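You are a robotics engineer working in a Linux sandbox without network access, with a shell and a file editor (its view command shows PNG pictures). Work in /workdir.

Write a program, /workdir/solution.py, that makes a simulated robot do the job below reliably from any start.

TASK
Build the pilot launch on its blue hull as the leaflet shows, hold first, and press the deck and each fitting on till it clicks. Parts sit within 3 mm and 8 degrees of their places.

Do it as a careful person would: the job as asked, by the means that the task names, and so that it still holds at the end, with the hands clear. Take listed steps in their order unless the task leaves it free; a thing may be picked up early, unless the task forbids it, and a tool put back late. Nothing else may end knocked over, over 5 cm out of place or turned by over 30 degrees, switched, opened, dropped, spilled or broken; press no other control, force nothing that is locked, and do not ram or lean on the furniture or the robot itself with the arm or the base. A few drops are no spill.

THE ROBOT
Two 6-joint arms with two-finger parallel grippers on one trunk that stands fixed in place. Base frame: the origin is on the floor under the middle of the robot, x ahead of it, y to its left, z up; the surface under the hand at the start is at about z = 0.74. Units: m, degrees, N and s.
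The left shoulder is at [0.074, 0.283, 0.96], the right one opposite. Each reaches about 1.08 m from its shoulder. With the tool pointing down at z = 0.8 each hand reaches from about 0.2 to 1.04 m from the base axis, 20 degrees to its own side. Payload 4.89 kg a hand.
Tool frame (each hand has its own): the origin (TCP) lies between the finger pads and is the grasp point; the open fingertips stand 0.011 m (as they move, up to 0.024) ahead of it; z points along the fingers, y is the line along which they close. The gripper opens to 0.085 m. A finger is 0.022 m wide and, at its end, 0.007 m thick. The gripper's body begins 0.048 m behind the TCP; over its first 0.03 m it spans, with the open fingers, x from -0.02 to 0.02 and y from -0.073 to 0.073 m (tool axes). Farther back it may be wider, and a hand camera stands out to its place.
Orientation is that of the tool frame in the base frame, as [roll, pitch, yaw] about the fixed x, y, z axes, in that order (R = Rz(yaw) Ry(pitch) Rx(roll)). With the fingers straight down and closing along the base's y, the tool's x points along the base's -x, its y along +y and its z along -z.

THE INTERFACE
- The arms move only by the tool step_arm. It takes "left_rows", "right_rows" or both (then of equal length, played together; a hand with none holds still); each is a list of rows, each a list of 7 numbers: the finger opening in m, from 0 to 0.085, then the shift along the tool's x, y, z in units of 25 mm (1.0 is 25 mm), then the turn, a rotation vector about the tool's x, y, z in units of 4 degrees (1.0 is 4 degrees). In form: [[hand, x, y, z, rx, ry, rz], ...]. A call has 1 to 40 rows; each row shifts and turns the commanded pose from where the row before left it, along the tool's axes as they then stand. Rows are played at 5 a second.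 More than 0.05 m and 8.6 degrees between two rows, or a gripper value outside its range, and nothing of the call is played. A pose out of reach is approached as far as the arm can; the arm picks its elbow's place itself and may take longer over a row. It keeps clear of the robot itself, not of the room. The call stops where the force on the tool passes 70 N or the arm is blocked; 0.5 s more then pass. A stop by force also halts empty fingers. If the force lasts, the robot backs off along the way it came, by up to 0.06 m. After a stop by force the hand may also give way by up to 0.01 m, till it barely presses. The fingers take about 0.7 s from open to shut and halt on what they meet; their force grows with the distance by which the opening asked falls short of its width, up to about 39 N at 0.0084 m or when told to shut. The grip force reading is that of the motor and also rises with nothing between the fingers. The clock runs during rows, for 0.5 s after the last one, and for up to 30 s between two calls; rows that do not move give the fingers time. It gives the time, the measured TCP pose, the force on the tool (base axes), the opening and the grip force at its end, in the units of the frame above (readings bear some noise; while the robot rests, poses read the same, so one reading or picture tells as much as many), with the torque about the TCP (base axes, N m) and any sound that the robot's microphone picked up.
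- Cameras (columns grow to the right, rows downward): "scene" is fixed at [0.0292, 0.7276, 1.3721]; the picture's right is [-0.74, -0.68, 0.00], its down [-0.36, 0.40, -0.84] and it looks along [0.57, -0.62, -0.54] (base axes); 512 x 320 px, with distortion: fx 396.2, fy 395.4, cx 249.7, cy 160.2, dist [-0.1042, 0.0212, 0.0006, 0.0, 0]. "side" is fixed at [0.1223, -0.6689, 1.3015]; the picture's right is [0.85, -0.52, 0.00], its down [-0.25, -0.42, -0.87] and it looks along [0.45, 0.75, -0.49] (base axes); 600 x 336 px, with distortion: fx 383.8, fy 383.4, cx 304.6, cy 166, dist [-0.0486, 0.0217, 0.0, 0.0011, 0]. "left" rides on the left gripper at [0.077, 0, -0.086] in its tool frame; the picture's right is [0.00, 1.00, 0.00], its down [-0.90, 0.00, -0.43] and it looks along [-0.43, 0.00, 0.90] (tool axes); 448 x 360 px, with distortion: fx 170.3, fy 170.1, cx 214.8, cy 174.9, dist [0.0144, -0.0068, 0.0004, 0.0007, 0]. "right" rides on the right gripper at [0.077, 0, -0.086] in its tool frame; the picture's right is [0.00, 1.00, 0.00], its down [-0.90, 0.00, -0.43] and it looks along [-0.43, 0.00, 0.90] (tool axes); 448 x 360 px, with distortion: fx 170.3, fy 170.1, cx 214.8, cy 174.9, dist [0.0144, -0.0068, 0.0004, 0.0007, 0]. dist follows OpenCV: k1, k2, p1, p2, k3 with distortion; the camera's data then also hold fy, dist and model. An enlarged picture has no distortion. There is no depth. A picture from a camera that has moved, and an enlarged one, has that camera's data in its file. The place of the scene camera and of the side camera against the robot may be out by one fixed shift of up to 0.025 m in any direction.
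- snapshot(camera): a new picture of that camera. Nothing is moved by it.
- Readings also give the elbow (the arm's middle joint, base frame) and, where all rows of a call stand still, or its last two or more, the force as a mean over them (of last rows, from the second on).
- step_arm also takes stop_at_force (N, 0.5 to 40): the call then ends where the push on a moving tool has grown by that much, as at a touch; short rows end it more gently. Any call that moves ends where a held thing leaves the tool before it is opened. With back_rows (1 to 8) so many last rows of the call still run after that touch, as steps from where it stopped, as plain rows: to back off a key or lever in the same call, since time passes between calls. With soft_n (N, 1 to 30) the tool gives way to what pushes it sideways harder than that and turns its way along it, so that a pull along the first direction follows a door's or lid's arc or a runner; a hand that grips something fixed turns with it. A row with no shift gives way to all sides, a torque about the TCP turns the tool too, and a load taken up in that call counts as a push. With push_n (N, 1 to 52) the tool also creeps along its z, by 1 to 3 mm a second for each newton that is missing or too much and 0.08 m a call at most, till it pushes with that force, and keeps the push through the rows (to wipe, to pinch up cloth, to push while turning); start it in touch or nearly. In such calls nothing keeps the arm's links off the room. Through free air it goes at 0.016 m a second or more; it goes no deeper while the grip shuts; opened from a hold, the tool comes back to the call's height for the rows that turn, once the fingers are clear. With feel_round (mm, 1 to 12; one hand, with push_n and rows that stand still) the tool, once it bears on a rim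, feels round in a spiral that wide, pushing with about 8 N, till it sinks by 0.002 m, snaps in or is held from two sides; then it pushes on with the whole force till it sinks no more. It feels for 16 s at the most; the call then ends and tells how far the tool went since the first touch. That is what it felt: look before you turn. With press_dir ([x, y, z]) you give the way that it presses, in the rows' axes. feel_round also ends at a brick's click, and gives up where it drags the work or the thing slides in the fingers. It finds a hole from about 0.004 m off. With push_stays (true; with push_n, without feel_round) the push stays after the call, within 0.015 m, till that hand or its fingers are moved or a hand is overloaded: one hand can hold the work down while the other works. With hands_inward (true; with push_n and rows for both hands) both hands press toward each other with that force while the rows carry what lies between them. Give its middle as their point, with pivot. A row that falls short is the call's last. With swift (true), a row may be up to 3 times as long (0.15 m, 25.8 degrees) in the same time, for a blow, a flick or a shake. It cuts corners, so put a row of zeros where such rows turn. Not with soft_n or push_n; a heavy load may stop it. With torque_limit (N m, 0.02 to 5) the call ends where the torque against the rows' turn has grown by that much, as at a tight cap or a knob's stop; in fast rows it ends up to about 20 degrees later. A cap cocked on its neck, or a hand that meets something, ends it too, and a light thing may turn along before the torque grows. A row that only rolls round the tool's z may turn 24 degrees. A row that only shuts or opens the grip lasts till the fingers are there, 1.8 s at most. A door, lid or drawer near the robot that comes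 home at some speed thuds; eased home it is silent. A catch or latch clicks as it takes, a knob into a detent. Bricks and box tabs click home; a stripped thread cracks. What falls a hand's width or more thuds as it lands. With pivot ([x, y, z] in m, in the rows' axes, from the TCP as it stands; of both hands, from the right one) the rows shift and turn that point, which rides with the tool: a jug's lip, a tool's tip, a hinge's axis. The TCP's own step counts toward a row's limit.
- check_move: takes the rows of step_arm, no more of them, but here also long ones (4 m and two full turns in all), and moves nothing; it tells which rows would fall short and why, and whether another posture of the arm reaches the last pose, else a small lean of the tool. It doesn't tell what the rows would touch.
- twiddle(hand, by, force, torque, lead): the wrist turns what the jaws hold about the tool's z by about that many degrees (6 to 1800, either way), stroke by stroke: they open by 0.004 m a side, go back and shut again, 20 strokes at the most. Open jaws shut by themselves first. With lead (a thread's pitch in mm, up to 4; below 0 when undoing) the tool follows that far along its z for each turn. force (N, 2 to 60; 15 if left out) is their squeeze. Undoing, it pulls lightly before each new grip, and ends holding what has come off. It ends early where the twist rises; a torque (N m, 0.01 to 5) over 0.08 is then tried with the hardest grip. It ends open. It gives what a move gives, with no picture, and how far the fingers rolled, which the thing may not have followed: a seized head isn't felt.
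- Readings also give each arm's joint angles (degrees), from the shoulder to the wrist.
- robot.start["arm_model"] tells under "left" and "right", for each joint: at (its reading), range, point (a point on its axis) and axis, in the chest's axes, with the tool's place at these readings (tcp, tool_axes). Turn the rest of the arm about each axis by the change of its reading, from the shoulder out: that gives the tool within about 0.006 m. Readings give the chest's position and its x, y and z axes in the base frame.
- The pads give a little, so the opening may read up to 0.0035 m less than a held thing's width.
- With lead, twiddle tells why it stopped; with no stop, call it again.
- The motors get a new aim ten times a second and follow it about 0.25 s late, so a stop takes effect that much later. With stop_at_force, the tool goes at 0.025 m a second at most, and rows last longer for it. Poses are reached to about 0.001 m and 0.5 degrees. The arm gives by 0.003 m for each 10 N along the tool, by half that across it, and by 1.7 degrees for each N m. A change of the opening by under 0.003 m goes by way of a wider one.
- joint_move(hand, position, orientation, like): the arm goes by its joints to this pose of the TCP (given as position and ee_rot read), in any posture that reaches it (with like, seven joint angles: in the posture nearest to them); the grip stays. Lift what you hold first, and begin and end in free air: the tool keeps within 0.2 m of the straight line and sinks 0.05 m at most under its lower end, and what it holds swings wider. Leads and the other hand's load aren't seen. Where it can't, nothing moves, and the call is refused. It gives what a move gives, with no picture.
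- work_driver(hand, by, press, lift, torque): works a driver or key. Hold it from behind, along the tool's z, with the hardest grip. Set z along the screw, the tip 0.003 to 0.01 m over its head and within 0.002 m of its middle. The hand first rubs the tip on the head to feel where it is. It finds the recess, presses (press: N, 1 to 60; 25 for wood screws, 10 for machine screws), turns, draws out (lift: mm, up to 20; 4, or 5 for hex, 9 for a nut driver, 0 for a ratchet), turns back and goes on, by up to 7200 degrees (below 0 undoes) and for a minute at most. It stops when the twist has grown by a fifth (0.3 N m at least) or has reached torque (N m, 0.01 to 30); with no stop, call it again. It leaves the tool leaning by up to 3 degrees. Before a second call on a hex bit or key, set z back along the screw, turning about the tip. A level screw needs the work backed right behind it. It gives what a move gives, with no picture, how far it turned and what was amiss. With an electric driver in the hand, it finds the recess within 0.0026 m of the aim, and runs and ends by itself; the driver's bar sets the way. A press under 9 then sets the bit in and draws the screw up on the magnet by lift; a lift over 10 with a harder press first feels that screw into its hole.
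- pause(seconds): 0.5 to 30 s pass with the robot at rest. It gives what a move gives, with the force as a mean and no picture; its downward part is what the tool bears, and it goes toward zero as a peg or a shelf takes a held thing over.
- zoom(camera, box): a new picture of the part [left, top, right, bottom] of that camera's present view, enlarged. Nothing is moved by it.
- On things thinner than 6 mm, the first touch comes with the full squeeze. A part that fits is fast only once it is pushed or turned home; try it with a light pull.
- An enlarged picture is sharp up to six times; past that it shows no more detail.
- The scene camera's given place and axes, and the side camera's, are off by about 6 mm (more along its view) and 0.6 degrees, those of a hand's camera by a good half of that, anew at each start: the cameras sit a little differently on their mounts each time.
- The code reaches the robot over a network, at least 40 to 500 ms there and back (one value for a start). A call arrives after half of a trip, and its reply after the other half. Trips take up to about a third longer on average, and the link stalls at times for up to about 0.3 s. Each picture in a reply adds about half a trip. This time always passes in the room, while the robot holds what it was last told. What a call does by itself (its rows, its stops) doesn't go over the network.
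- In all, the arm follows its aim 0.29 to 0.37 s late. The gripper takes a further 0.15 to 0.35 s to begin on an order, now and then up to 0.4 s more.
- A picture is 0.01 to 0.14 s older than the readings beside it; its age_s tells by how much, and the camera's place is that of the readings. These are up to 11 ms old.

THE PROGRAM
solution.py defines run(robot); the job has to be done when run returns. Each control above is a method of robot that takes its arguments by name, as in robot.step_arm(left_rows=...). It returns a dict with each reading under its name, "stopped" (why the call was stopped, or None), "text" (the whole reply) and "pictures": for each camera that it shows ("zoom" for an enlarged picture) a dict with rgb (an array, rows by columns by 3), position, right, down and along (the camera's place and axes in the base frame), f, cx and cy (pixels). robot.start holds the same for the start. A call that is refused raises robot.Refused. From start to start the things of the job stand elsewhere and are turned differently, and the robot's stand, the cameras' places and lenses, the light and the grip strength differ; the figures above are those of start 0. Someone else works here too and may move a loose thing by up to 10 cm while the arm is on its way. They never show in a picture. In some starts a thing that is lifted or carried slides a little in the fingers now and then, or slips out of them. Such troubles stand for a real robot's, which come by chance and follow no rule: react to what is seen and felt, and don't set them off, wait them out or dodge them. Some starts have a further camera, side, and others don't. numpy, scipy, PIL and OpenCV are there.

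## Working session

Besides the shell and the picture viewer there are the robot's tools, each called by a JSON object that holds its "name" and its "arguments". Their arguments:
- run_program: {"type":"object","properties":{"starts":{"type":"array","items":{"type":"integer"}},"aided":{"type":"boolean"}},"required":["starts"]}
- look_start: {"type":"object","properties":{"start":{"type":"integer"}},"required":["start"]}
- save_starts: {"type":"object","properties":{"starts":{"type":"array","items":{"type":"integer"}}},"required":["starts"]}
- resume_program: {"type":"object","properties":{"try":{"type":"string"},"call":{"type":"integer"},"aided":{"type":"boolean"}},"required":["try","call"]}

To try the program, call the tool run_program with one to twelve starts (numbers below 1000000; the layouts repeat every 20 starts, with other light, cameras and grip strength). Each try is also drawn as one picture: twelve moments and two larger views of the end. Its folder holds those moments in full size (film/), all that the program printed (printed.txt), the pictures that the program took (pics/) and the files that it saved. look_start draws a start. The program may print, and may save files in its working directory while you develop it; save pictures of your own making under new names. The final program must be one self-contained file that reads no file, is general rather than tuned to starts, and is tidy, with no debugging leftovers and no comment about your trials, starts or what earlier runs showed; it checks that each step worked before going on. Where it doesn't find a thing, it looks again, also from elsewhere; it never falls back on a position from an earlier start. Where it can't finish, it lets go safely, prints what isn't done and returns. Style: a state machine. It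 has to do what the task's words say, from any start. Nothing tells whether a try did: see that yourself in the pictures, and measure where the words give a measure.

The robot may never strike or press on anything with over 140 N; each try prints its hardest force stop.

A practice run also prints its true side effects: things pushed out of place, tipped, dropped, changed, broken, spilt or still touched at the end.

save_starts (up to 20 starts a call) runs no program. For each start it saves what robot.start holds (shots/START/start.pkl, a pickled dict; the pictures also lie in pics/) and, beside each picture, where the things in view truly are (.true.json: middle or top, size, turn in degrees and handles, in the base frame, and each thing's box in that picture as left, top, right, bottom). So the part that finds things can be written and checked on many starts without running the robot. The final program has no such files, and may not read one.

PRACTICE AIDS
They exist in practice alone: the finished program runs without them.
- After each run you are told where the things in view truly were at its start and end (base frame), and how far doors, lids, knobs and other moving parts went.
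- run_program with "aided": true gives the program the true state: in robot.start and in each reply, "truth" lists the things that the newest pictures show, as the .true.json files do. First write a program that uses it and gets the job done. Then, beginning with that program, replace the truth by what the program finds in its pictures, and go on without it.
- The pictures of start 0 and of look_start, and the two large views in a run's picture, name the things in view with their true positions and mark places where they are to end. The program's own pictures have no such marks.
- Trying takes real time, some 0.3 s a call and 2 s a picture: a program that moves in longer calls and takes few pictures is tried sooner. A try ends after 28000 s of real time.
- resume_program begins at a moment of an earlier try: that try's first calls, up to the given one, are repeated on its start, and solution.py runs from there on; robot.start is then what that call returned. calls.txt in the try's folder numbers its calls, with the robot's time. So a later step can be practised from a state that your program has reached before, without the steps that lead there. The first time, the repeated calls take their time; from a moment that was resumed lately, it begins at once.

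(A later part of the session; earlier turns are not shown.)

```bash
cd /workdir && ls && wc -l src/*.py && cat mk.sh && cat src/z_main.py
```

```text
base.py
body.py
cache_fit_resting.pkl
cache_locate.pkl
cache_pinpoint.pkl
cal.pkl
cal.py
cal2.pkl
dev
e1.py
e2.py
e3.py
e4.py
e5.py
e6.py
e7.py
e8.py
ed.py
ends.pkl
extra.pkl
fit1.py
fit2.py
fit3.py
fit4.py
fit5.py
fit6.py
fit7.py
geofit.py
hull0.pkl
hull1.pkl
leaf.pkl
leaf.py
lib.py
mk.sh
mkres.py
mont.py
mounts0.pkl
o0.txt
o1.txt
ortho.py
p0.txt
p1.txt
pics
plantest.py
pops.py
pops2.py
rec.py
rect.py
runs
shots
solution.py
src
src_015
src_019
src_020
start0
summ.py
t1.py
t10.py
t11.py
t12.py
t13.py
t14.py
t15.py
t16.py
t17.py
t18.py
t19.py
t2.py
t20.py
t21.py
t22.py
t23.py
t24.py
t25.py
t26.py
t27.py
t28.py
t29.py
t3.py
t30.py
t31.py
t32.py
t33.py
t34.py
t35.py
t36.py
t37.py
t38.py
t39.py
t4.py
t40.py
t41.py
t42.py
t43.py
t44.py
t45.py
t46.py
t5.py
t6.py
t7.py
t8.py
t9.py
tb.py
tones.pkl
tones.py
    86 src/a_head.py
   123 src/b_shape.py
   124 src/c_parts.py
   115 src/d_view.py
   193 src/e_arm.py
    80 src/f_hull.py
    82 src/g_tone.py
   105 src/h_room.py
   240 src/i_find.py
   185 src/j_fit.py
   230 src/k_plan.py
   507 src/z_main.py
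  2070 total
#!/bin/sh
cd /workdir
if [ "$1" = final ]; then cat src/*.py > solution.py; else cat src/*.py dev/log.py > solution.py; fi
python3 -c "import ast;ast.parse(open('solution.py').read())" && wc -l solution.py


# ---------------------------------------------------------------- the job

STATIONS = [(0.14, 0.12), (-0.15, 0.12), (-0.15, 0.36), (0.14, 0.36)]
HIGH_LOOKS = [(0.55, 0.10, 0.48), (0.70, 0.25, 0.42), (0.45, 0.30, 0.48)]
# Each round of a search: the hand's offset for a sweep, the least likeness of a lead and the least worth of a find.
SEARCHES = [((-0.04, 0, 0.40), 0.33, 0.8), ((-0.12, 0.08, 0.36), 0.2, 0.75), ((0.02, -0.08, 0.36), 0.12, 0.65)]
TRIES_PER_PART = 18
PRESSES = (1.2, 1.8, 2.5, 3.5, 5, 7)
SEATED, ON_STUD, EMPTY_GAP = 2.5 * MM, 6.2 * MM, 3 * MM


class Builder:
    """The state machine. Each state is a method that does one step, checks it and returns the next state."""

    def __init__(self, robot):
        self.robot = robot
        self.arms = [Arm(robot, hand) for hand in HANDS]
        self.places = [(kind, pose(np.array(seat) * MM)) for kind in KIT for seat in sorted(kind.seats)]
        self.high_looks = list(HIGH_LOOKS)
        self.hull = self.leaflet = self.table = self.trouble = None
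        self.albums, self.wides, self.tiles = [], [], []
        self.loose, self.fitted = [], []
        self.leads, self.examined, self.to_press = [], [], []
        self.lead = self.plan = self.grasp_view = self.grasp_gap = None
        self.holding = False
        self.tries = self.searches = self.presses = self.clicks_before = self.latched_before = 0

    def run(self):
        state = self.find_hull
        while state:
            try:
                state = state()
            except self.robot.Refused as refusal:
                state = self.report if self.trouble else self.give_up(f"a call was refused ({refusal})")

    # What is known of the table and the boat

    @property
    def seated(self):
        """The part whose turn it is, as it will sit on the boat."""
        kind, seat = self.places[0]
        return Thing(kind, self.hull @ seat)

    def fixtures(self):
        return [(shape, frame) for shape, frame in ((HULL, self.hull), (LEAFLET, self.leaflet)) if frame is not None]

    def bodies(self, without=None):
        things = [thing for thing in self.loose + self.fitted if thing is not without]
        return self.fixtures() + [thing.body for thing in things]

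    def bearers(self):
        """The fitted parts that will carry the next one, from the top down."""
        return [thing for thing in reversed(self.fitted) if thing.kind.clicks and thing.carries(self.seated)]

    def missing(self):
        return list((Counter(kind for kind, _ in self.places) - Counter(thing.kind for thing in self.loose)).elements())

    def spots_for(self, thing, relief):
        return free_spots(thing.kind.shape, relief, self.table, (self.arms[0].base[0] + 0.45, 0))

    def clicks(self):
        return sum(arm.clicks for arm in self.arms)

    def latched(self):
        """How many catches hold, going by the clicks and pops that were heard."""
        return sum(arm.clicks - arm.pops for arm in self.arms)

    def open_catches(self):
        return sum(thing.kind.clicks for thing in self.fitted) - self.latched()

    def height_over_goal(self):
        return self.plan.arm.tool[2, 3] - (self.plan.goal @ self.plan.hold)[2, 3]

    def is_home(self):
        if self.plan.thing.kind.clicks:
            return self.latched() > self.latched_before and self.height_over_goal() < 3 * SEATED
        return self.height_over_goal() < SEATED and self.plan.arm.force[2] > 1

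    def has_lost_part(self):
        arm = self.plan.arm
        return "left the tool" in str(arm.stopped) or arm.gap < EMPTY_GAP

    # Moves that several states share

    def travel(self, arm, target, load=NO_LOAD):
        """Takes the hand over everything to the target, or to a safe height above it; tells whether it arrived."""
        for other in self.arms:
            if other is not arm and not self.park(other):
                return False
        relief = Relief(self.bodies())
        route = relief.route(arm, relief.raised(arm, target, load), load, 0.025 if len(load) else 0.04)
        return route is not None and arm.follow(route)

    def park(self, arm):
        if apart(arm.tool, arm.rest)[0] < 0.03:
            return True
        route = Relief(self.bodies()).route(arm, arm.rest, NO_LOAD, 0.04) if self.fixtures() else None
        return arm.follow(route or arm.path([arm.rest], 0.04))

    def look_round(self, arm, middle):
        """Four overlapping pictures of the table round this point."""
        return [arm.look(middle + (x, y, 0) + box_corners((-0.11, -0.09, 0), (0.11, 0.09, 0)), self.bodies())
                for x in (-0.075, 0.075) for y in (-0.06, 0.06)]

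    def look_at(self, arm, thing, margin):
        return arm.look(surroundings(thing, margin), self.bodies(thing))

    def come_near(self, arm, target):
        """Lowers the tool, ever more slowly, to just over the target; tells whether it got there freely."""
        for height, stride in ((0.022, 0.005), (0.012, 0.0015)):
            if arm.tool[2, 3] - target[2, 3] > height + 0.002 and not arm.lower(target, [height], stride, 4):
                return False
        for _ in range(3):
            if not arm.lower(target, [0.009], 0.001, 2.5):
                return False
            if np.linalg.norm((target - arm.tool)[:2, 3]) < 0.5 * MM:
                break
        return True

    def press(self, thing, forces):
        """Presses on a part with the fingertips, harder and harder till it clicks; tells whether it felt seated."""
        pressing = plan_pressing(self.arms, thing, Relief(self.bodies()))
        if not pressing:
            return False
        arm, tool, arm.opening = pressing
        if not self.travel(arm, tool):
            return False
        clicks, felt = self.clicks(), False
        if self.come_near(arm, tool):
            for force in forces:
                felt = not arm.lower(tool, [-0.005], 0.00025, force) or self.clicks() > clicks
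                if not felt or self.clicks() > clicks:
                    break
        height = arm.tool[2, 3] - tool[2, 3]
        arm.trim()
        arm.rise(0.03)
        return felt and height < SEATED

    def let_go(self):
        arm = self.plan.arm
        if np.linalg.norm(arm.force) > 2:
            arm.bear(0.5)
        arm.set_fingers(max(self.plan.width, arm.gap) + RELEASE_PLAY)
        arm.trim()
        arm.rise(Thing(self.plan.thing.kind, arm.tool @ inverse(self.plan.hold)).height + 0.02)
        self.holding = False

    def give_up(self, trouble):
        self.trouble = trouble
        return self.set_aside if self.holding else self.withdraw

    def look_for(self, point, *guesses):
        """Lists where to seek a part: at the guesses, round this point, on its seat, then all over boat and table."""
        relief, on_boat = Relief(self.bodies()), carry(self.hull, np.outer(range(-130, 131, 65), (MM, 0, 0)))
        on_boat[:, 2] = relief.under(on_boat)
        stations = [self.hull[:3, 3] + (x, side * y, 0) for side in (1, -1) for x, y in STATIONS]
        farther = [*[(place, (self.examine, Thing(self.seated.kind, pose(place)))) for place in on_boat],
                   *[(place, (self.sweep, place)) for place in stations]]
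        farther.sort(key=lambda lead: np.linalg.norm((lead[0] - point)[:2]))
        self.leads = [*[(self.examine, guess) for guess in guesses], (self.sweep, np.append(point[:2], TABLE)),
                      (self.examine, self.seated), *[lead for _, lead in farther]]
        self.examined = []
        return self.withdraw if self.trouble else self.choose

    # States: finding hull and parts

    def find_hull(self):
        pictures = self.robot.start["pictures"]
        self.hull = spot_hull([View(pictures[arm.hand], arm.tool, arm.mount, [(gripper(arm.gap), arm.tool)])
                               for arm in self.arms])
        return self.look_for_hull if self.hull is None else self.tour

    def look_for_hull(self):
        if not self.high_looks:
            return self.give_up("the hull wasn't found")
        (x, y, z), views, self.hull = self.high_looks.pop(0), [], None
        for arm, other in (self.arms, self.arms[::-1]):
            self.park(other)
            arm.move(stance(arm, np.array([x, arm.side * y, TABLE + z]), 0, 15))
            views.append(arm.look(box_corners((0.3, -0.8, TABLE), (1.2, 0.8, TABLE))))
        self.hull = spot_hull(views)
        return self.look_for_hull if self.hull is None else self.tour

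    def tour(self):
        """Each hand takes pictures of the hull from all sides, and of its half of the table."""
        self.albums, self.wides, self.tiles = [], [], []
        for arm, other in (self.arms, self.arms[::-1]):
            if not self.park(other):
                return self.give_up(f"the {other.hand} arm is blocked")
            album, wides, mirror = [], [], np.array([1, arm.side, 1])
            for offset, yaw, lean in HULL_LOOKS:
                arm.move(stance(arm, self.hull[:3, 3] + mirror * offset, arm.side * yaw, lean))
                album += [arm.look(carry(self.hull, end)) for end in HULL_ENDS]
            for station in STATIONS:
                middle = self.hull[:3, 3] + mirror * (*station, 0)
                arm.move(stance(arm, middle + mirror * (0, -0.04, 0.40), 90 * arm.side))
                wides.append(arm.look(middle + box_corners((-0.19, -0.16, 0), (0.19, 0.16, 0))))
                self.tiles += [(arm, view) for view in self.look_round(arm, middle)]
            arm.tint = wood_tint(wides)
            self.albums.append(album + wides)
            self.wides += [(arm, view) for view in wides]
        return self.measure_hull

    def measure_hull(self):
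        hull, mounts, met = calibrate(self.albums, self.hull)
        if met < 0.6:
            return self.look_for_hull
        self.hull = hull
        for arm, mount in zip(self.arms, mounts):
            arm.mount = mount
        return self.survey

    def survey(self):
        """Finds the leaflet and the parts in the pictures of the tour."""
        for arm, view in self.wides + self.tiles:
            view.frame, view.bodies[1:] = view.tool @ CAMERA @ arm.mount, self.fixtures()
        self.leaflet = spot_leaflet([Colours(view, arm.tint) for arm, view in self.wides], self.hull)
        found, bare = [], Relief([])
        for arm, view in self.tiles:
            view.bodies[1:] = self.fixtures()
            colours = Colours(view, arm.tint)
            found += [thing for kind in KIT for thing in colours.candidates(kind, np.eye(3), bare)]
        self.loose = sort_out(found, self.missing(), self.hull, 0.3)
        self.table = np.array([*carry(self.hull, HULL.corners)[:, :2], *[thing.middle[:2] for thing in self.loose]])
        return self.look_for(self.hull[:3, 3])

    def sweep(self):
        """Looks down on the table round a point for anything like the missing parts, lying in any way."""
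        arm = self.arms[int(self.lead[1] < 0)]
        arm.opening = OPEN
        offset, least, _ = SEARCHES[self.searches]
        if self.travel(arm, stance(arm, self.lead + offset, 0)):
            pictures = [Colours(view, arm.tint) for view in self.look_round(arm, self.lead)]
            relief = Relief(self.bodies())
            found = [thing for colours, kind in product(pictures, dict.fromkeys(self.missing()))
                     for rest in rests(kind) for thing in colours.candidates(kind, rest, relief)
                     if not any(old.kind is kind and np.linalg.norm(old.middle - thing.middle) < 0.02
                                for old in self.examined)]
            self.leads[:0] = [(self.examine, thing) for thing in sort_out(found, 3 * self.missing(), self.hull, least)]
        return self.choose

    def examine(self):
        """Looks closely from all round whether a missing part is near the lead, and how it lies."""
        guess, views = self.lead, []
        if guess.kind not in self.missing():
            return self.choose
        arm, reach = self.arms[int(guess.middle[1] < 0)], guess.kind.shape.radius + 0.04
        arm.opening = OPEN
        for yaw in arm.bearing(guess.middle) + np.array([-135, -45, 45, 135]):
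            if self.travel(arm, stance(arm, guess.middle + turn([0, 0, yaw]) @ (-0.13, 0, 0.24), yaw)):
                views.append(arm.look(guess.middle + reach * np.vstack([np.eye(3), -np.eye(3)]), self.bodies()))
        thing = views and locate(views, arm.tint, guess, Relief(self.bodies()), SEARCHES[self.searches][-1])
        self.examined.append(guess)
        if thing and not any(map(thing.overlaps, self.fitted)):
            rivals = list(filter(thing.overlaps, self.loose))
            if not any(rival.kind is thing.kind or is_there(views, arm.tint, rival) for rival in rivals):
                self.loose = [other for other in self.loose if other not in rivals]
                self.loose.append(Thing(thing.kind, thing.frame, failed_picks=guess.failed_picks))
        return self.choose

    # States: taking a part

    def choose(self):
        """Seeks what is missing first; then takes up the next part, a fallen one of its kind before the others."""
        if self.missing() and self.leads:
            state, self.lead = self.leads.pop(0)
            return state
        kind = self.seated.kind
        things = [thing for thing in self.loose if thing.kind is kind]
        if not things:
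            self.searches += 1
            if self.searches == len(SEARCHES):
                return self.give_up(f"the {kind.name} wasn't found")
            return self.look_for(self.hull[:3, 3])
        self.tries += 1
        if self.tries > TRIES_PER_PART:
            return self.give_up(f"the {kind.name} wouldn't go in place")
        if self.presses < 3 and any(thing.sits_on(self.seated.frame) for thing in things):
            return self.press_on
        self.lead = min(things, key=lambda thing: (thing.upright and thing.bottom < TABLE + MM,
                                                   carry(inverse(self.hull), thing.middle)[0]))
        self.plan = self.plan_for(self.lead)
        return self.approach if self.plan else self.drag

    def plan_for(self, thing):
        relief = Relief(self.bodies(thing))
        return (thing.upright and plan_fitting(self.arms, thing, self.seated.frame, relief)
                or plan_relay(self.arms, thing, relief, self.spots_for(thing, relief)))

    def drag(self):
        """Draws a part that the fingers can't get round a little way off under the fingertips, and looks again."""
        thing = self.lead
        dragging = plan_dragging(self.arms, thing, Relief(self.bodies(thing)), self.tries - 1)
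        if dragging:
            arm, tool, shift = dragging
            arm.opening = 0
            if self.travel(arm, tool) and self.come_near(arm, tool) and not arm.lower(tool, [-0.006], 0.0005, 1.5):
                arm.play(arm.path([shifted(arm.aim, shift)], 0.0015), push_n=2.5)
                arm.trim()
            arm.rise(0.03)
        self.loose.remove(thing)
        return self.look_for(thing.middle, thing)

    def approach(self):
        """Goes over the part and looks whether, and exactly where, it is there."""
        arm, thing = self.plan.arm, self.plan.thing
        pick = thing.frame @ self.plan.hold
        arm.opening = self.plan.width + self.plan.play
        if not self.travel(arm, lookout(pick)):
            thing.failed_picks.append(pick)
            return self.choose
        frame = pinpoint(self.look_at(arm, thing, 0.015), arm.tint, thing)
        if frame is None:
            self.loose.remove(thing)
            return self.look_for(thing.middle)
        thing.frame = frame
        self.plan = self.plan_for(thing)
        if not self.plan or self.plan.arm is not arm:
            return self.choose
        distance, angle = apart(pick, frame @ self.plan.hold)
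        return self.reach_down if distance < 0.012 and angle < 16 else self.choose

    def reach_down(self):
        """Brings the open fingers round the part and, unless it is hidden, looks whether it stands between them."""
        plan, arm, thing = self.plan, self.plan.arm, self.plan.thing
        pick, clear = thing.frame @ plan.hold, thing.height + 0.004
        arm.opening = plan.width + plan.play
        if arm.move(over(pick, clear + 0.004), 0.02) and all(arm.lower(pick, [h], 0.004, 4) for h in (clear, 0)):
            view = self.look_at(arm, thing, 0.006)
            if not view.shows(pick[None, :3, 3]).any():
                return self.grasp
            match = fit_resting(view, thing, 0.004)
            pick = match.thing.frame @ plan.hold
            distance, angle = apart(pick, arm.tool)
            if match.met > 0.42 and distance < 0.005 and angle < 5:
                thing.frame = match.thing.frame
                if distance > 0.002:
                    arm.lower(pose(pick[:3, 3], arm.aim[:3, :3]), [0], 0.001, 4)
                return self.grasp
        arm.rise(clear + 0.01)
        return self.miss_pick

    def grasp(self):
        plan, arm, thing = self.plan, self.plan.arm, self.plan.thing
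        arm.set_fingers(0)
        if not (plan.width - 0.004 if plan.to_seat else plan.width / 2) < arm.gap < plan.width + 0.004:
            self.let_go()
            return self.miss_pick
        self.grasp_view, self.grasp_gap = self.look_at(arm, thing, 0.006), arm.gap
        match = fit_resting(self.grasp_view, thing, 0.0015)
        plan.hold = hold_once_shut(plan.hold, arm.tool, (match.thing if match.met > 0.5 else thing).frame)
        self.loose.remove(thing)
        self.holding = True
        return self.carry_over if plan.to_seat else self.draw_out

    def miss_pick(self):
        """Notes a pick that failed. After every other one the part is examined anew."""
        thing = self.plan.thing
        thing.failed_picks.append(thing.frame @ self.plan.hold)
        if len(thing.failed_picks) % 2:
            return self.choose
        self.loose.remove(thing)
        return self.look_for(thing.middle, thing)

    def draw_out(self):
        """Gently draws a part out of its corner, along the fingers; one that sticks is let go."""
        arm, thing = self.plan.arm, self.plan.thing
        free = arm.play(arm.path([arm.aim @ pose((0, 0, -0.025))], 0.004), stop_at_force=8)
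        if self.has_lost_part():
            return self.lose_part
        if free:
            return self.carry_over
        self.let_go()
        thing.failed_picks.append(thing.frame @ self.plan.hold)
        return self.look_for(thing.middle, thing)

    def carry_over(self):
        plan = self.plan
        load = carry(inverse(plan.hold), cloud(plan.thing.kind.shape))
        arrived = self.travel(plan.arm, plan.goal @ plan.hold, load)
        if self.has_lost_part():
            return self.lose_part
        if not plan.to_seat:
            return self.set_down
        return self.check_hold if arrived else self.set_aside

    def check_hold(self):
        """Looks whether the part still sits in the fingers as it was taken, and allows for its sliding down."""
        plan, arm = self.plan, self.plan.arm
        then, now = (Thing(plan.thing.kind, tool @ inverse(plan.hold)) for tool in (self.grasp_view.tool, arm.tool))
        slide, agreement = slide_between(self.grasp_view, self.look_at(arm, now, 0.006), then)
        if agreement < 0.2 or abs(arm.gap - self.grasp_gap) > 1.5 * MM:
            return self.set_aside
        plan.hold = inverse(shifted(now.frame, -slide * UP)) @ arm.tool
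        return self.insert

    def set_aside(self):
        """Takes the part to a free spot, or else back to where it was, to be taken afresh."""
        plan, kind, relief = self.plan, self.plan.thing.kind, Relief(self.bodies())
        _, frame = min(ways_down(kind, plan.hold, plan.width), key=by_cost, default=(0, np.eye(4)))
        spots = self.spots_for(plan.thing, relief)
        _, goal = best_stand(plan.arm, kind.shape, plan.hold, plan.width, frame, relief, spots)
        plan.goal, plan.to_seat = plan.thing.frame if goal is None else goal, False
        return self.carry_over

    def set_down(self):
        plan, arm = self.plan, self.plan.arm
        goal = plan.goal @ plan.hold
        if np.linalg.norm((goal - arm.tool)[:2, 3]) > 0.015:
            goal = pose((*arm.tool[:2, 3], goal[2, 3]), arm.tool[:3, :3])
        if self.come_near(arm, goal):
            arm.lower(goal, [-MM], 0.0007, 2)
        thing = Thing(plan.thing.kind, goal @ inverse(plan.hold))
        self.let_go()
        return self.look_for(thing.middle, thing)

    def lose_part(self):
        """Makes sure that the fingers are empty before the search begins."""
        arm = self.plan.arm
        arm.rise(0.04)
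        self.holding = arm.gap > EMPTY_GAP
        return self.set_aside if self.holding else self.look_for(arm.tool[:3, 3])

    # States: fitting a part

    def insert(self):
        """Presses a part into the hull. Onto another part it is only started, as the arm could pull that one loose."""
        plan, arm = self.plan, self.plan.arm
        goal, on_part = plan.goal @ plan.hold, bool(self.bearers())
        if self.come_near(arm, goal):
            if on_part:
                arm.lower(goal, [ON_STUD], 0.0005, 1.2)
            else:
                arm.lower(goal, [-0.002], 0.0007, 2.5)
                for force in np.linspace(3, 7, 12):
                    if not (self.is_home() or self.has_lost_part() or self.height_over_goal() < -2 * SEATED):
                        arm.bear(force)
        if self.has_lost_part():
            return self.lose_part
        highest = ON_STUD + 1.5 * MM if on_part else 2 * SEATED
        return self.release if self.height_over_goal() < highest else self.back_off

    def back_off(self):
        self.plan.arm.trim()
        self.plan.arm.rise(0.02)
        return self.lose_part if self.has_lost_part() else self.set_aside

    def release(self):
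        self.let_go()
        self.loose.append(self.seated)
        self.presses = 0
        clicked = self.seated.kind.clicks and self.latched() > self.latched_before
        return self.book if clicked else self.press_on

    def press_on(self):
        """Presses the part home with the fingertips; of one that doesn't click they only feel the height."""
        seated = self.seated
        felt = self.press(seated, PRESSES[:4 + self.presses] if seated.kind.clicks else PRESSES[:1])
        self.presses += 1
        if felt and (self.clicks() > self.clicks_before or not seated.kind.clicks):
            return self.book
        self.take_off_list(seated)
        return self.look_for(seated.middle, seated)

    def take_off_list(self, seated):
        self.loose = [thing for thing in self.loose if not (thing.kind is seated.kind and thing.sits_on(seated.frame))]

    def book(self):
        """Counts the part as fitted, and notes what carries it in case a catch has popped."""
        last = self.seated
        self.to_press = 2 * [*self.bearers(), last]
        self.take_off_list(last)
        self.fitted.append(last)
        self.places.pop(0)
        return self.check_catches

    def check_catches(self):
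        if self.open_catches() > 0 and self.to_press:
            return self.press_again
        self.tries = self.searches = self.presses = 0
        self.clicks_before, self.latched_before = self.clicks(), self.latched()
        return self.choose if self.places else self.withdraw

    def press_again(self):
        self.press(self.to_press.pop(0), PRESSES[:4])
        return self.check_catches

    # States: the end

    def withdraw(self):
        for arm in self.arms:
            self.park(arm)
        return self.report

    def report(self):
        if self.places:
            print(f"Not done, as {self.trouble}:", ", ".join(kind.name for kind, _ in self.places))
        elif self.open_catches() > 0:
            print("Not done: every part is in place, but a catch has popped and wouldn't click again.")
        else:
            print("The pilot launch is built.")


def run(robot):
    Builder(robot).run()
```

```bash
cd /workdir && cat src/a_head.py src/b_shape.py src/c_parts.py
```

```text
"""Builds the pilot launch: finds hull and parts with the hand cameras, then fits the parts in the leaflet's order."""
import copy
from collections import Counter
from dataclasses import dataclass, field
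from functools import lru_cache
from itertools import product
from operator import itemgetter

import cv2
import numpy as np
from scipy import ndimage
from scipy.spatial import ConvexHull
from scipy.spatial.transform import Rotation

MM = 0.001
TABLE = 0.74
HANDS = ("left", "right")
UP = np.array([0.0, 0.0, 1.0])
by_cost = itemgetter(0)


# ---------------------------------------------------------------- poses

def turn(vector):
    """Rotation matrix of a rotation vector in degrees."""
    return cv2.Rodrigues(np.radians(np.asarray(vector, float)))[0]


def turn_of(matrix):
    return Rotation.from_matrix(matrix).as_rotvec(degrees=True)


def pose(position=(0, 0, 0), rotation=None, yaw=0.0):
    out = np.eye(4)
    out[:3, :3] = turn([0, 0, yaw]) if rotation is None else rotation
    out[:3, 3] = position
    return out


def inverse(frame):
    return pose(-frame[:3, :3].T @ frame[:3, 3], frame[:3, :3].T)


def carry(frame, points):
    return np.asarray(points) @ frame[:3, :3].T + frame[:3, 3]


def shifted(frame, shift):
    return pose(frame[:3, 3] + shift, frame[:3, :3])


def turned_about(frame, point, vector):
    return pose(point, turn(vector)) @ pose(-point) @ frame


def twist(vector):
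    """Pose of a shift in m followed by a rotation vector in degrees."""
    return pose(vector[:3], turn(vector[3:]))


def yaw_of(frame):
    return np.degrees(np.arctan2(frame[1, 0], frame[0, 0]))


def wrap(angle, period=360.0):
    return (angle + period / 2) % period - period / 2


def unit(vectors):
    return vectors / np.maximum(np.linalg.norm(vectors, axis=-1, keepdims=True), 1e-12)


def apart(a, b):
    """Distance and angle between two poses."""
    return np.linalg.norm(a[:3, 3] - b[:3, 3]), np.linalg.norm(turn_of(a[:3, :3].T @ b[:3, :3]))


def lattice(*halves):
    """Whole steps along each axis, up to so many either way."""
    return np.indices(2 * np.array(halves) + 1).reshape(len(halves), -1).T - halves


def box_corners(low, high):
    return np.array([(x, y, z) for x in (low[0], high[0]) for y in (low[1], high[1]) for z in (low[2], high[2])])


# ---------------------------------------------------------------- shapes

class Solid:
    """A convex body of one colour, given by its corners in mm."""

    def __init__(self, corners, tone, fillet=0.0):
        self.corners = np.asarray(corners, float) * MM
        self.tone, self.fillet = tone, fillet * MM
        self.mesh = ConvexHull(self.corners)
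        self.planes = np.unique(self.mesh.equations.round(7), axis=0)

    def edge_samples(self, spacing):
        """Rows of point, direction, both face normals, length and fillet along every edge."""
        rows = []
        normals = self.mesh.equations[:, :3]
        for face, neighbours in enumerate(self.mesh.neighbors):
            for k, other in enumerate(neighbours):
                if other < face or normals[face] @ normals[other] > 0.9999:
                    continue
                a, b = self.corners[np.delete(self.mesh.simplices[face], k)]
                length = np.linalg.norm(b - a)
                count = max(1, round(length / spacing))
                fillet = self.fillet if normals[face] @ normals[other] < 0.2 else 0.0
                for share in (np.arange(count) + 0.5) / count:
                    rows.append([*(a + share * (b - a)), *((b - a) / length), *normals[face], *normals[other],
                                 length / count, fillet])
        return np.array(rows)

    def skin_samples(self, spacing):
        """Evenly strewn points of the surface and their normals."""
        triangles = self.corners[self.mesh.simplices]
        sides = triangles[:, 1:] - triangles[:, :1]
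        areas = np.cumsum(np.linalg.norm(np.cross(sides[:, 0], sides[:, 1]), axis=1) / 2)
        count = max(4, int(areas[-1] / spacing ** 2))
        faces = np.searchsorted(areas, (np.arange(count) + 0.5) / count * areas[-1])
        shares = np.outer(np.arange(1, count + 1), [0.754878, 0.569840]) % 1
        shares = np.where(shares.sum(1, keepdims=True) > 1, 1 - shares, shares)
        points = triangles[faces, 0] + np.einsum("nk,nkd->nd", shares, sides[faces])
        return points, self.mesh.equations[faces, :3]

    def hides(self, points, eye):
        """Whether this body stands between each point and the eye."""
        rays = unit(eye - points)
        depth = (points + 0.5 * MM * rays) @ self.planes[:, :3].T + self.planes[:, 3] + 0.03 * MM
        slope = rays @ self.planes[:, :3].T
        cross = -depth / np.where(np.abs(slope) < 1e-9, 1e-9, slope)
        enter = np.where(slope < -1e-9, cross, 0.0).max(1).clip(0)
        leave = np.where(slope >= -1e-9, cross, np.inf).min(1)
        return enter < np.minimum(leave, np.linalg.norm(eye - points, axis=1) - 0.025)


def block(length, width, bottom, top, tone, x=0.0, y=0.0, fillet=0.0, chamfer=0.0):
    levels = [(bottom, 0.0), (top, chamfer)] + ([(top - chamfer, 0.0)] if chamfer else [])
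    return Solid([(x + i * (length / 2 - inset), y + j * (width / 2 - inset), z)
                  for z, inset in levels for i in (-1, 1) for j in (-1, 1)], tone, fillet)


def cushion(length, width, height, radius, tone):
    """A block with well rounded edges."""
    reach = np.array([length, width, height]) / 2 - radius
    bulge = radius * unit(lattice(1, 1, 1)) + (0, 0, height / 2)
    return Solid((box_corners(-reach, reach)[:, None] + bulge).reshape(-1, 3), tone)


def turned(profile, tone, x=0.0, y=0.0, z=0.0, axis="z", fillet=0.0):
    """A body of revolution from (radius, place along the axis) pairs."""
    angles = np.linspace(0, 2 * np.pi, 32, endpoint=False)
    points = np.array([(r * np.cos(a), r * np.sin(a), h) for r, h in profile for a in angles])
    order = {"z": [0, 1, 2], "y": [0, 2, 1], "x": [2, 0, 1]}[axis]
    return Solid(points[:, order] + (x, y, z), tone, fillet)


def peg(radius, bottom, top, x=0.0, y=0.0, chamfer=1.0):
    return turned([(radius, bottom), (radius, top - chamfer), (radius - chamfer, top)], "grey", x, y)


class Shape:
    """Solids in one frame, with the sample points that pictures are compared with."""

    def __init__(self, solids, spacing=1.5, creases=True):
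        self.solids, self.creases = solids, creases
        edges = [solid.edge_samples(spacing * MM) for solid in solids]
        self.edge_owner = np.concatenate([np.full(len(rows), k) for k, rows in enumerate(edges)])
        self.edges = np.vstack(edges)
        skins = [solid.skin_samples(1.5 * spacing * MM) for solid in solids]
        self.skin_owner = np.concatenate([np.full(len(points), k) for k, (points, _) in enumerate(skins)])
        self.skin = np.vstack([points for points, _ in skins])
        self.skin_normal = np.vstack([normals for _, normals in skins])
        self.corners = np.vstack([solid.corners for solid in self.solids])
        self.low, self.high = self.corners.min(0), self.corners.max(0)
        self.middle = (self.low + self.high) / 2
        self.radius = np.linalg.norm(self.corners - self.middle, axis=1).max()

    def hides(self, points, eye, owners=None):
        hidden = np.zeros(len(points), bool)
        if not (np.linalg.norm(np.cross(unit(points - eye), self.middle - eye), axis=1) < self.radius).any():
            return hidden
        for k, solid in enumerate(self.solids):
            test = ~hidden if owners is None else ~hidden & (owners != k)
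            if test.any():
                hidden[test] = solid.hides(points[test], eye)
        return hidden

    def outline(self, eye):
        """Points, directions and lengths of the contours and sharp creases seen from the eye."""
        point, first, second = self.edges[:, :3], self.edges[:, 6:9], self.edges[:, 9:12]
        facing_first = ((eye - point) * first).sum(1) > 0
        facing_second = ((eye - point) * second).sum(1) > 0
        contour = facing_first != facing_second
        crease = facing_first & facing_second & ((first * second).sum(1) < 0.75) & self.creases
        index = np.flatnonzero(contour | crease)
        index = index[~self.hides(point[index], eye, self.edge_owner[index])]
        rows = self.edges[index]
        bisector = rows[:, 6:9] + rows[:, 9:12]
        outward = unit(np.cross(rows[:, 3:6], eye - rows[:, :3]))
        outward *= np.sign((outward * bisector).sum(1))[:, None]
        outward = np.where(contour[index, None], outward, unit(bisector))
        return rows[:, :3] + rows[:, 13:] * (outward - bisector), rows[:, 3:6], rows[:, 12]

    def face(self, eye):
        """Numbers of the surface points seen from the eye."""
        index = np.flatnonzero((unit(eye - self.skin) * self.skin_normal).sum(1) > 0.25)
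        return index[~self.hides(self.skin[index], eye, self.skin_owner[index])]


# ---------------------------------------------------------------- the kit, in mm, x towards the bow

@dataclass(eq=False)
class Grip:
    """Where fingers take a part: closing direction (0 is across), width, place along x, band of heights."""
    angle: float
    width: float
    low: float
    high: float
    x: float = 0.0


@dataclass(eq=False)
class Kind:
    """A kind of part: shape, seats on the hull, the yaw after which it looks the same (0 if round), grips.

    A part that can't always be pressed on the middle of its top has ledges: x, opening and height of the fingertips.
    A printed one is told from its upside-down self only by the print on its top.
    """
    name: str
    shape: Shape
    seats: list
    period: float
    grips: list
    clicks: bool = True
    ledges: list = None
    printed: bool = False

    @property
    def plain(self):
        return len(self.shape.solids) == 1


def both_sides(make):
    return [make(side) for side in (-1, 1)]


KIT = [
    Kind("trim weight", Shape([block(18, 34, 0, 16, "lead", fillet=1)]),
         [(78, 0, 36)], 180, [Grip(0, 34, 7.5, 16), Grip(90, 18, 7.5, 16)], clicks=False),
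    Kind("battery", Shape([cushion(56, 30, 20, 4.3, "green")], creases=False),
         [(29, 0, 36)], 180, [Grip(0, 30, 8, 17), Grip(90, 56, 8, 17)], clicks=False, printed=True),
    Kind("motor", Shape([block(30, 23.5, 0, 20, "steel", fillet=4.5), block(4, 24, 0, 20.5, "red", x=16, fillet=1.5),
                         block(3, 20.5, 0, 20, "steel", x=-15.5, fillet=1.5),
                         turned([(3.8, -26.5), (3.8, -17)], "brass", z=11, axis="x")]),
         [(-29, 0, 36)], 360, [Grip(0, 24, 8, 17)], clicks=False),
    Kind("servo", Shape([block(26, 14, 0, 22, "blue", fillet=0.8), turned([(6.5, 25), (6.5, 27)], "white")]),
         [(-77, 0, 36)], 180, [Grip(0, 14, 8.5, 22), Grip(90, 26, 8.5, 22)], clicks=False),
    Kind("deck", Shape([block(202, 88, 0, 10, "plank", fillet=2), block(82, 48, 10, 16, "grey", x=40, chamfer=1.4),
                        block(40, 38, 10, 30, "white", x=-40, fillet=1.5), peg(6, 30, 37, x=-40),
                        block(10, 20, 10, 16, "grey", x=-84, chamfer=1.4)], spacing=2.5),
         [(0, 0, 70)], 360, [Grip(90, 40, 13, 30, x=-40), Grip(0, 38, 13, 30, x=-34)],
         ledges=[(6, 0, 16), (-66, 54, 10)]),
    Kind("bollard", Shape([turned([(6.5, 0), (6.5, 16)], "dark"), turned([(8, 16), (8, 18), (6, 20)], "dark")]),
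         [(x, y, 70) for x in (-147, 125) for y in (-35, 35)], 0, [Grip(0, 16, 4, 19)]),
    Kind("winch", Shape([block(20, 30, 0, 10.5, "dark", fillet=0.8),
                         *both_sides(lambda side: block(16, 3, 10.5, 26, "dark", y=13.5 * side, fillet=0.8)),
                         turned([(5.1, -12), (5.1, 12)], "brass", z=17.5, axis="y")]),
         [(152, 0, 70)], 180, [Grip(0, 30, 4, 24), Grip(90, 20, 3, 10)], ledges=[(0, 20, 26)]),
    Kind("towing post", Shape([turned([(10, 0), (10, 9), (7.5, 12.6)], "brass"),
                               turned([(7.5, 12.6), (7.5, 21)], "brass"),
                               turned([(7.5, 21), (10, 23.5), (10, 25), (8, 26)], "brass")]),
         [(-127, 0, 70)], 0, [Grip(0, 20, 3, 25)]),
    Kind("life raft", Shape([block(15.5, 26, 0, 11, "dark", fillet=0.8),
                             turned([(9, -16), (9, 16)], "white", z=17, axis="y", fillet=1),
                             *both_sides(lambda side: turned([(9.2, -0.8), (9.2, 0.8)], "orange", y=8 * side, z=17,
                                                             axis="y"))]),
         [(-84, 0, 80)], 180, [Grip(0, 32, 7, 24), Grip(90, 18, 7, 20)]),
    Kind("cabin", Shape([block(88, 54, 0, 26, "white", fillet=2), block(46, 40, 26, 32, "grey", x=12, chamfer=1.4),
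                         peg(3, 26, 33, x=-31)], spacing=2),
         [(40, 0, 80)], 360, [Grip(0, 54, 8, 25, x) for x in (0, 22, -22)], ledges=[(0, 0, 32), (-36, 30, 26)]),
    Kind("smoke stack", Shape([turned([(13, 0), (13, 16.5)], "red"), turned([(13, 16.5), (13, 22)], "white"),
                               turned([(13, 22), (13, 26)], "red"), turned([(13, 26), (13, 34)], "dark")]),
         [(-40, 0, 100)], 0, [Grip(0, 26, 8, 32)]),
    Kind("vent", Shape([turned([(6.5, 0), (6.5, 13)], "green"),
                        turned([(6.5, 13), (9, 15), (9, 18), (5.2, 21)], "green")]),
         [(9, 0, 106)], 0, [Grip(0, 18, 4, 19)]),
    Kind("wheelhouse", Shape([block(52, 46, 0, 27, "orange", fillet=2), block(47, 41, 27, 33, "grey", chamfer=1.4),
                              *[block(0.4, 12, 13, 23, "glass", x=26, y=y) for y in (-14, 0, 14)],
                              *[block(12, 0.4, 13, 23, "glass", x=x, y=y) for x in (2, 16) for y in (-23, 23)]]),
         [(52, 0, 106)], 360, [Grip(0, 46, 6, 26), Grip(90, 52, 8, 26)]),
    Kind("roof", Shape([block(56, 50, 0, 10, "white", fillet=3), peg(3, 10, 17, x=-14), peg(4.5, 10, 17, x=14),
                        block(5, 44, 7, 9, "dark", x=30.5)]),
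         [(52, 0, 133)], 360, [Grip(0, 50, 2, 10, x) for x in (0, 12, -12)], ledges=[(0, 32, 10), (6, 32, 10)]),
    Kind("radar dome", Shape([turned([(9.8, 0), (11, 6)], "white"), turned([(11, 6), (11, 8)], "blue"),
                              turned([(11, 8), (11, 12), (9, 16), (5, 18)], "white")]),
         [(66, 0, 143)], 0, [Grip(0, 22, 2.5, 13)]),
    Kind("mast", Shape([turned([(7.5, 0), (7.5, 16)], "yellow"), turned([(2.9, 16), (2.9, 57)], "yellow"),
                        turned([(4.25, 36), (4.25, 41)], "red"), turned([(4.25, 46), (4.25, 51)], "white")]),
         [(38, 0, 143)], 0, [Grip(0, 15, 3, 16)]),
]

HALF_BEAM = [(-165, 52.1), (-150, 54.1), (-130, 56.3), (-120, 57.2), (-100, 58.5), (-80, 59.5), (-60, 60.1),
             (0, 60.3), (60, 60.2), (70, 59.7), (80, 58.9), (90, 57.4), (100, 55.1), (110, 52.3), (120, 48.9),
             (130, 44.7), (140, 40.0), (150, 34.7), (160, 28.5), (170, 21.3), (180, 13.3), (194.6, 0.6)]


def hull_pieces(levels, tone):
    """Stern, bow and both sides round the open hold. Each level has a height and a share of the length and beam."""
    def rim(aft, fore, sides):
        xs = [aft, *[x for x, _ in HALF_BEAM if aft < x < fore], fore]
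        return [(x + (length - 1) * (x - np.clip(x, -98, 98)), side * beam * np.interp(x, *np.transpose(HALF_BEAM)), z)
                for x in xs for side in sides for z, length, beam in levels]

    def flank(side):
        return Solid(rim(-98, 98, [side]) + [(x, 41 * side, z) for x in (-98, 98) for z, _, _ in levels], tone)

    return [Solid(rim(-165, -98, (-1, 1)), tone), Solid(rim(98, 194.6, (-1, 1)), tone), *both_sides(flank)]


STUDS = [block(14, 24, 70, 76, "grey", x=152, chamfer=1.4), peg(4.4, 70, 77, x=-127),
         *[peg(2.9, 70, 77, x, y) for x in (-147, 125) for y in (-35, 35)]]
HULL_MARKS = Shape([Solid([(x, side * y, z) for x, y in HALF_BEAM for side in (-1, 1) for z in (69.98, 70)], "mint"),
                    block(196, 82, 70, 76, "grey", chamfer=1.4), *STUDS], creases=False)
HULL = Shape([*hull_pieces([(69.9, 1, 1), (70, 1, 1)], "mint"), *STUDS,
              *hull_pieces([(16, 0.6, 0.8), (69.9, 1.04, 1.05)], "navy"), block(196, 82, 16, 42.5, "hold"),
              *both_sides(lambda side: block(196, 0.5, 42, 76, "hold", y=41.3 * side)),
              *both_sides(lambda side: block(0.5, 82, 42, 76, "hold", x=97.7 * side)),
              block(320, 136, 0, 10, "plank", x=7), *[block(14, 136, 10, 36, "dark", x=x) for x in (-137, 0, 95)]],
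             spacing=2)
```

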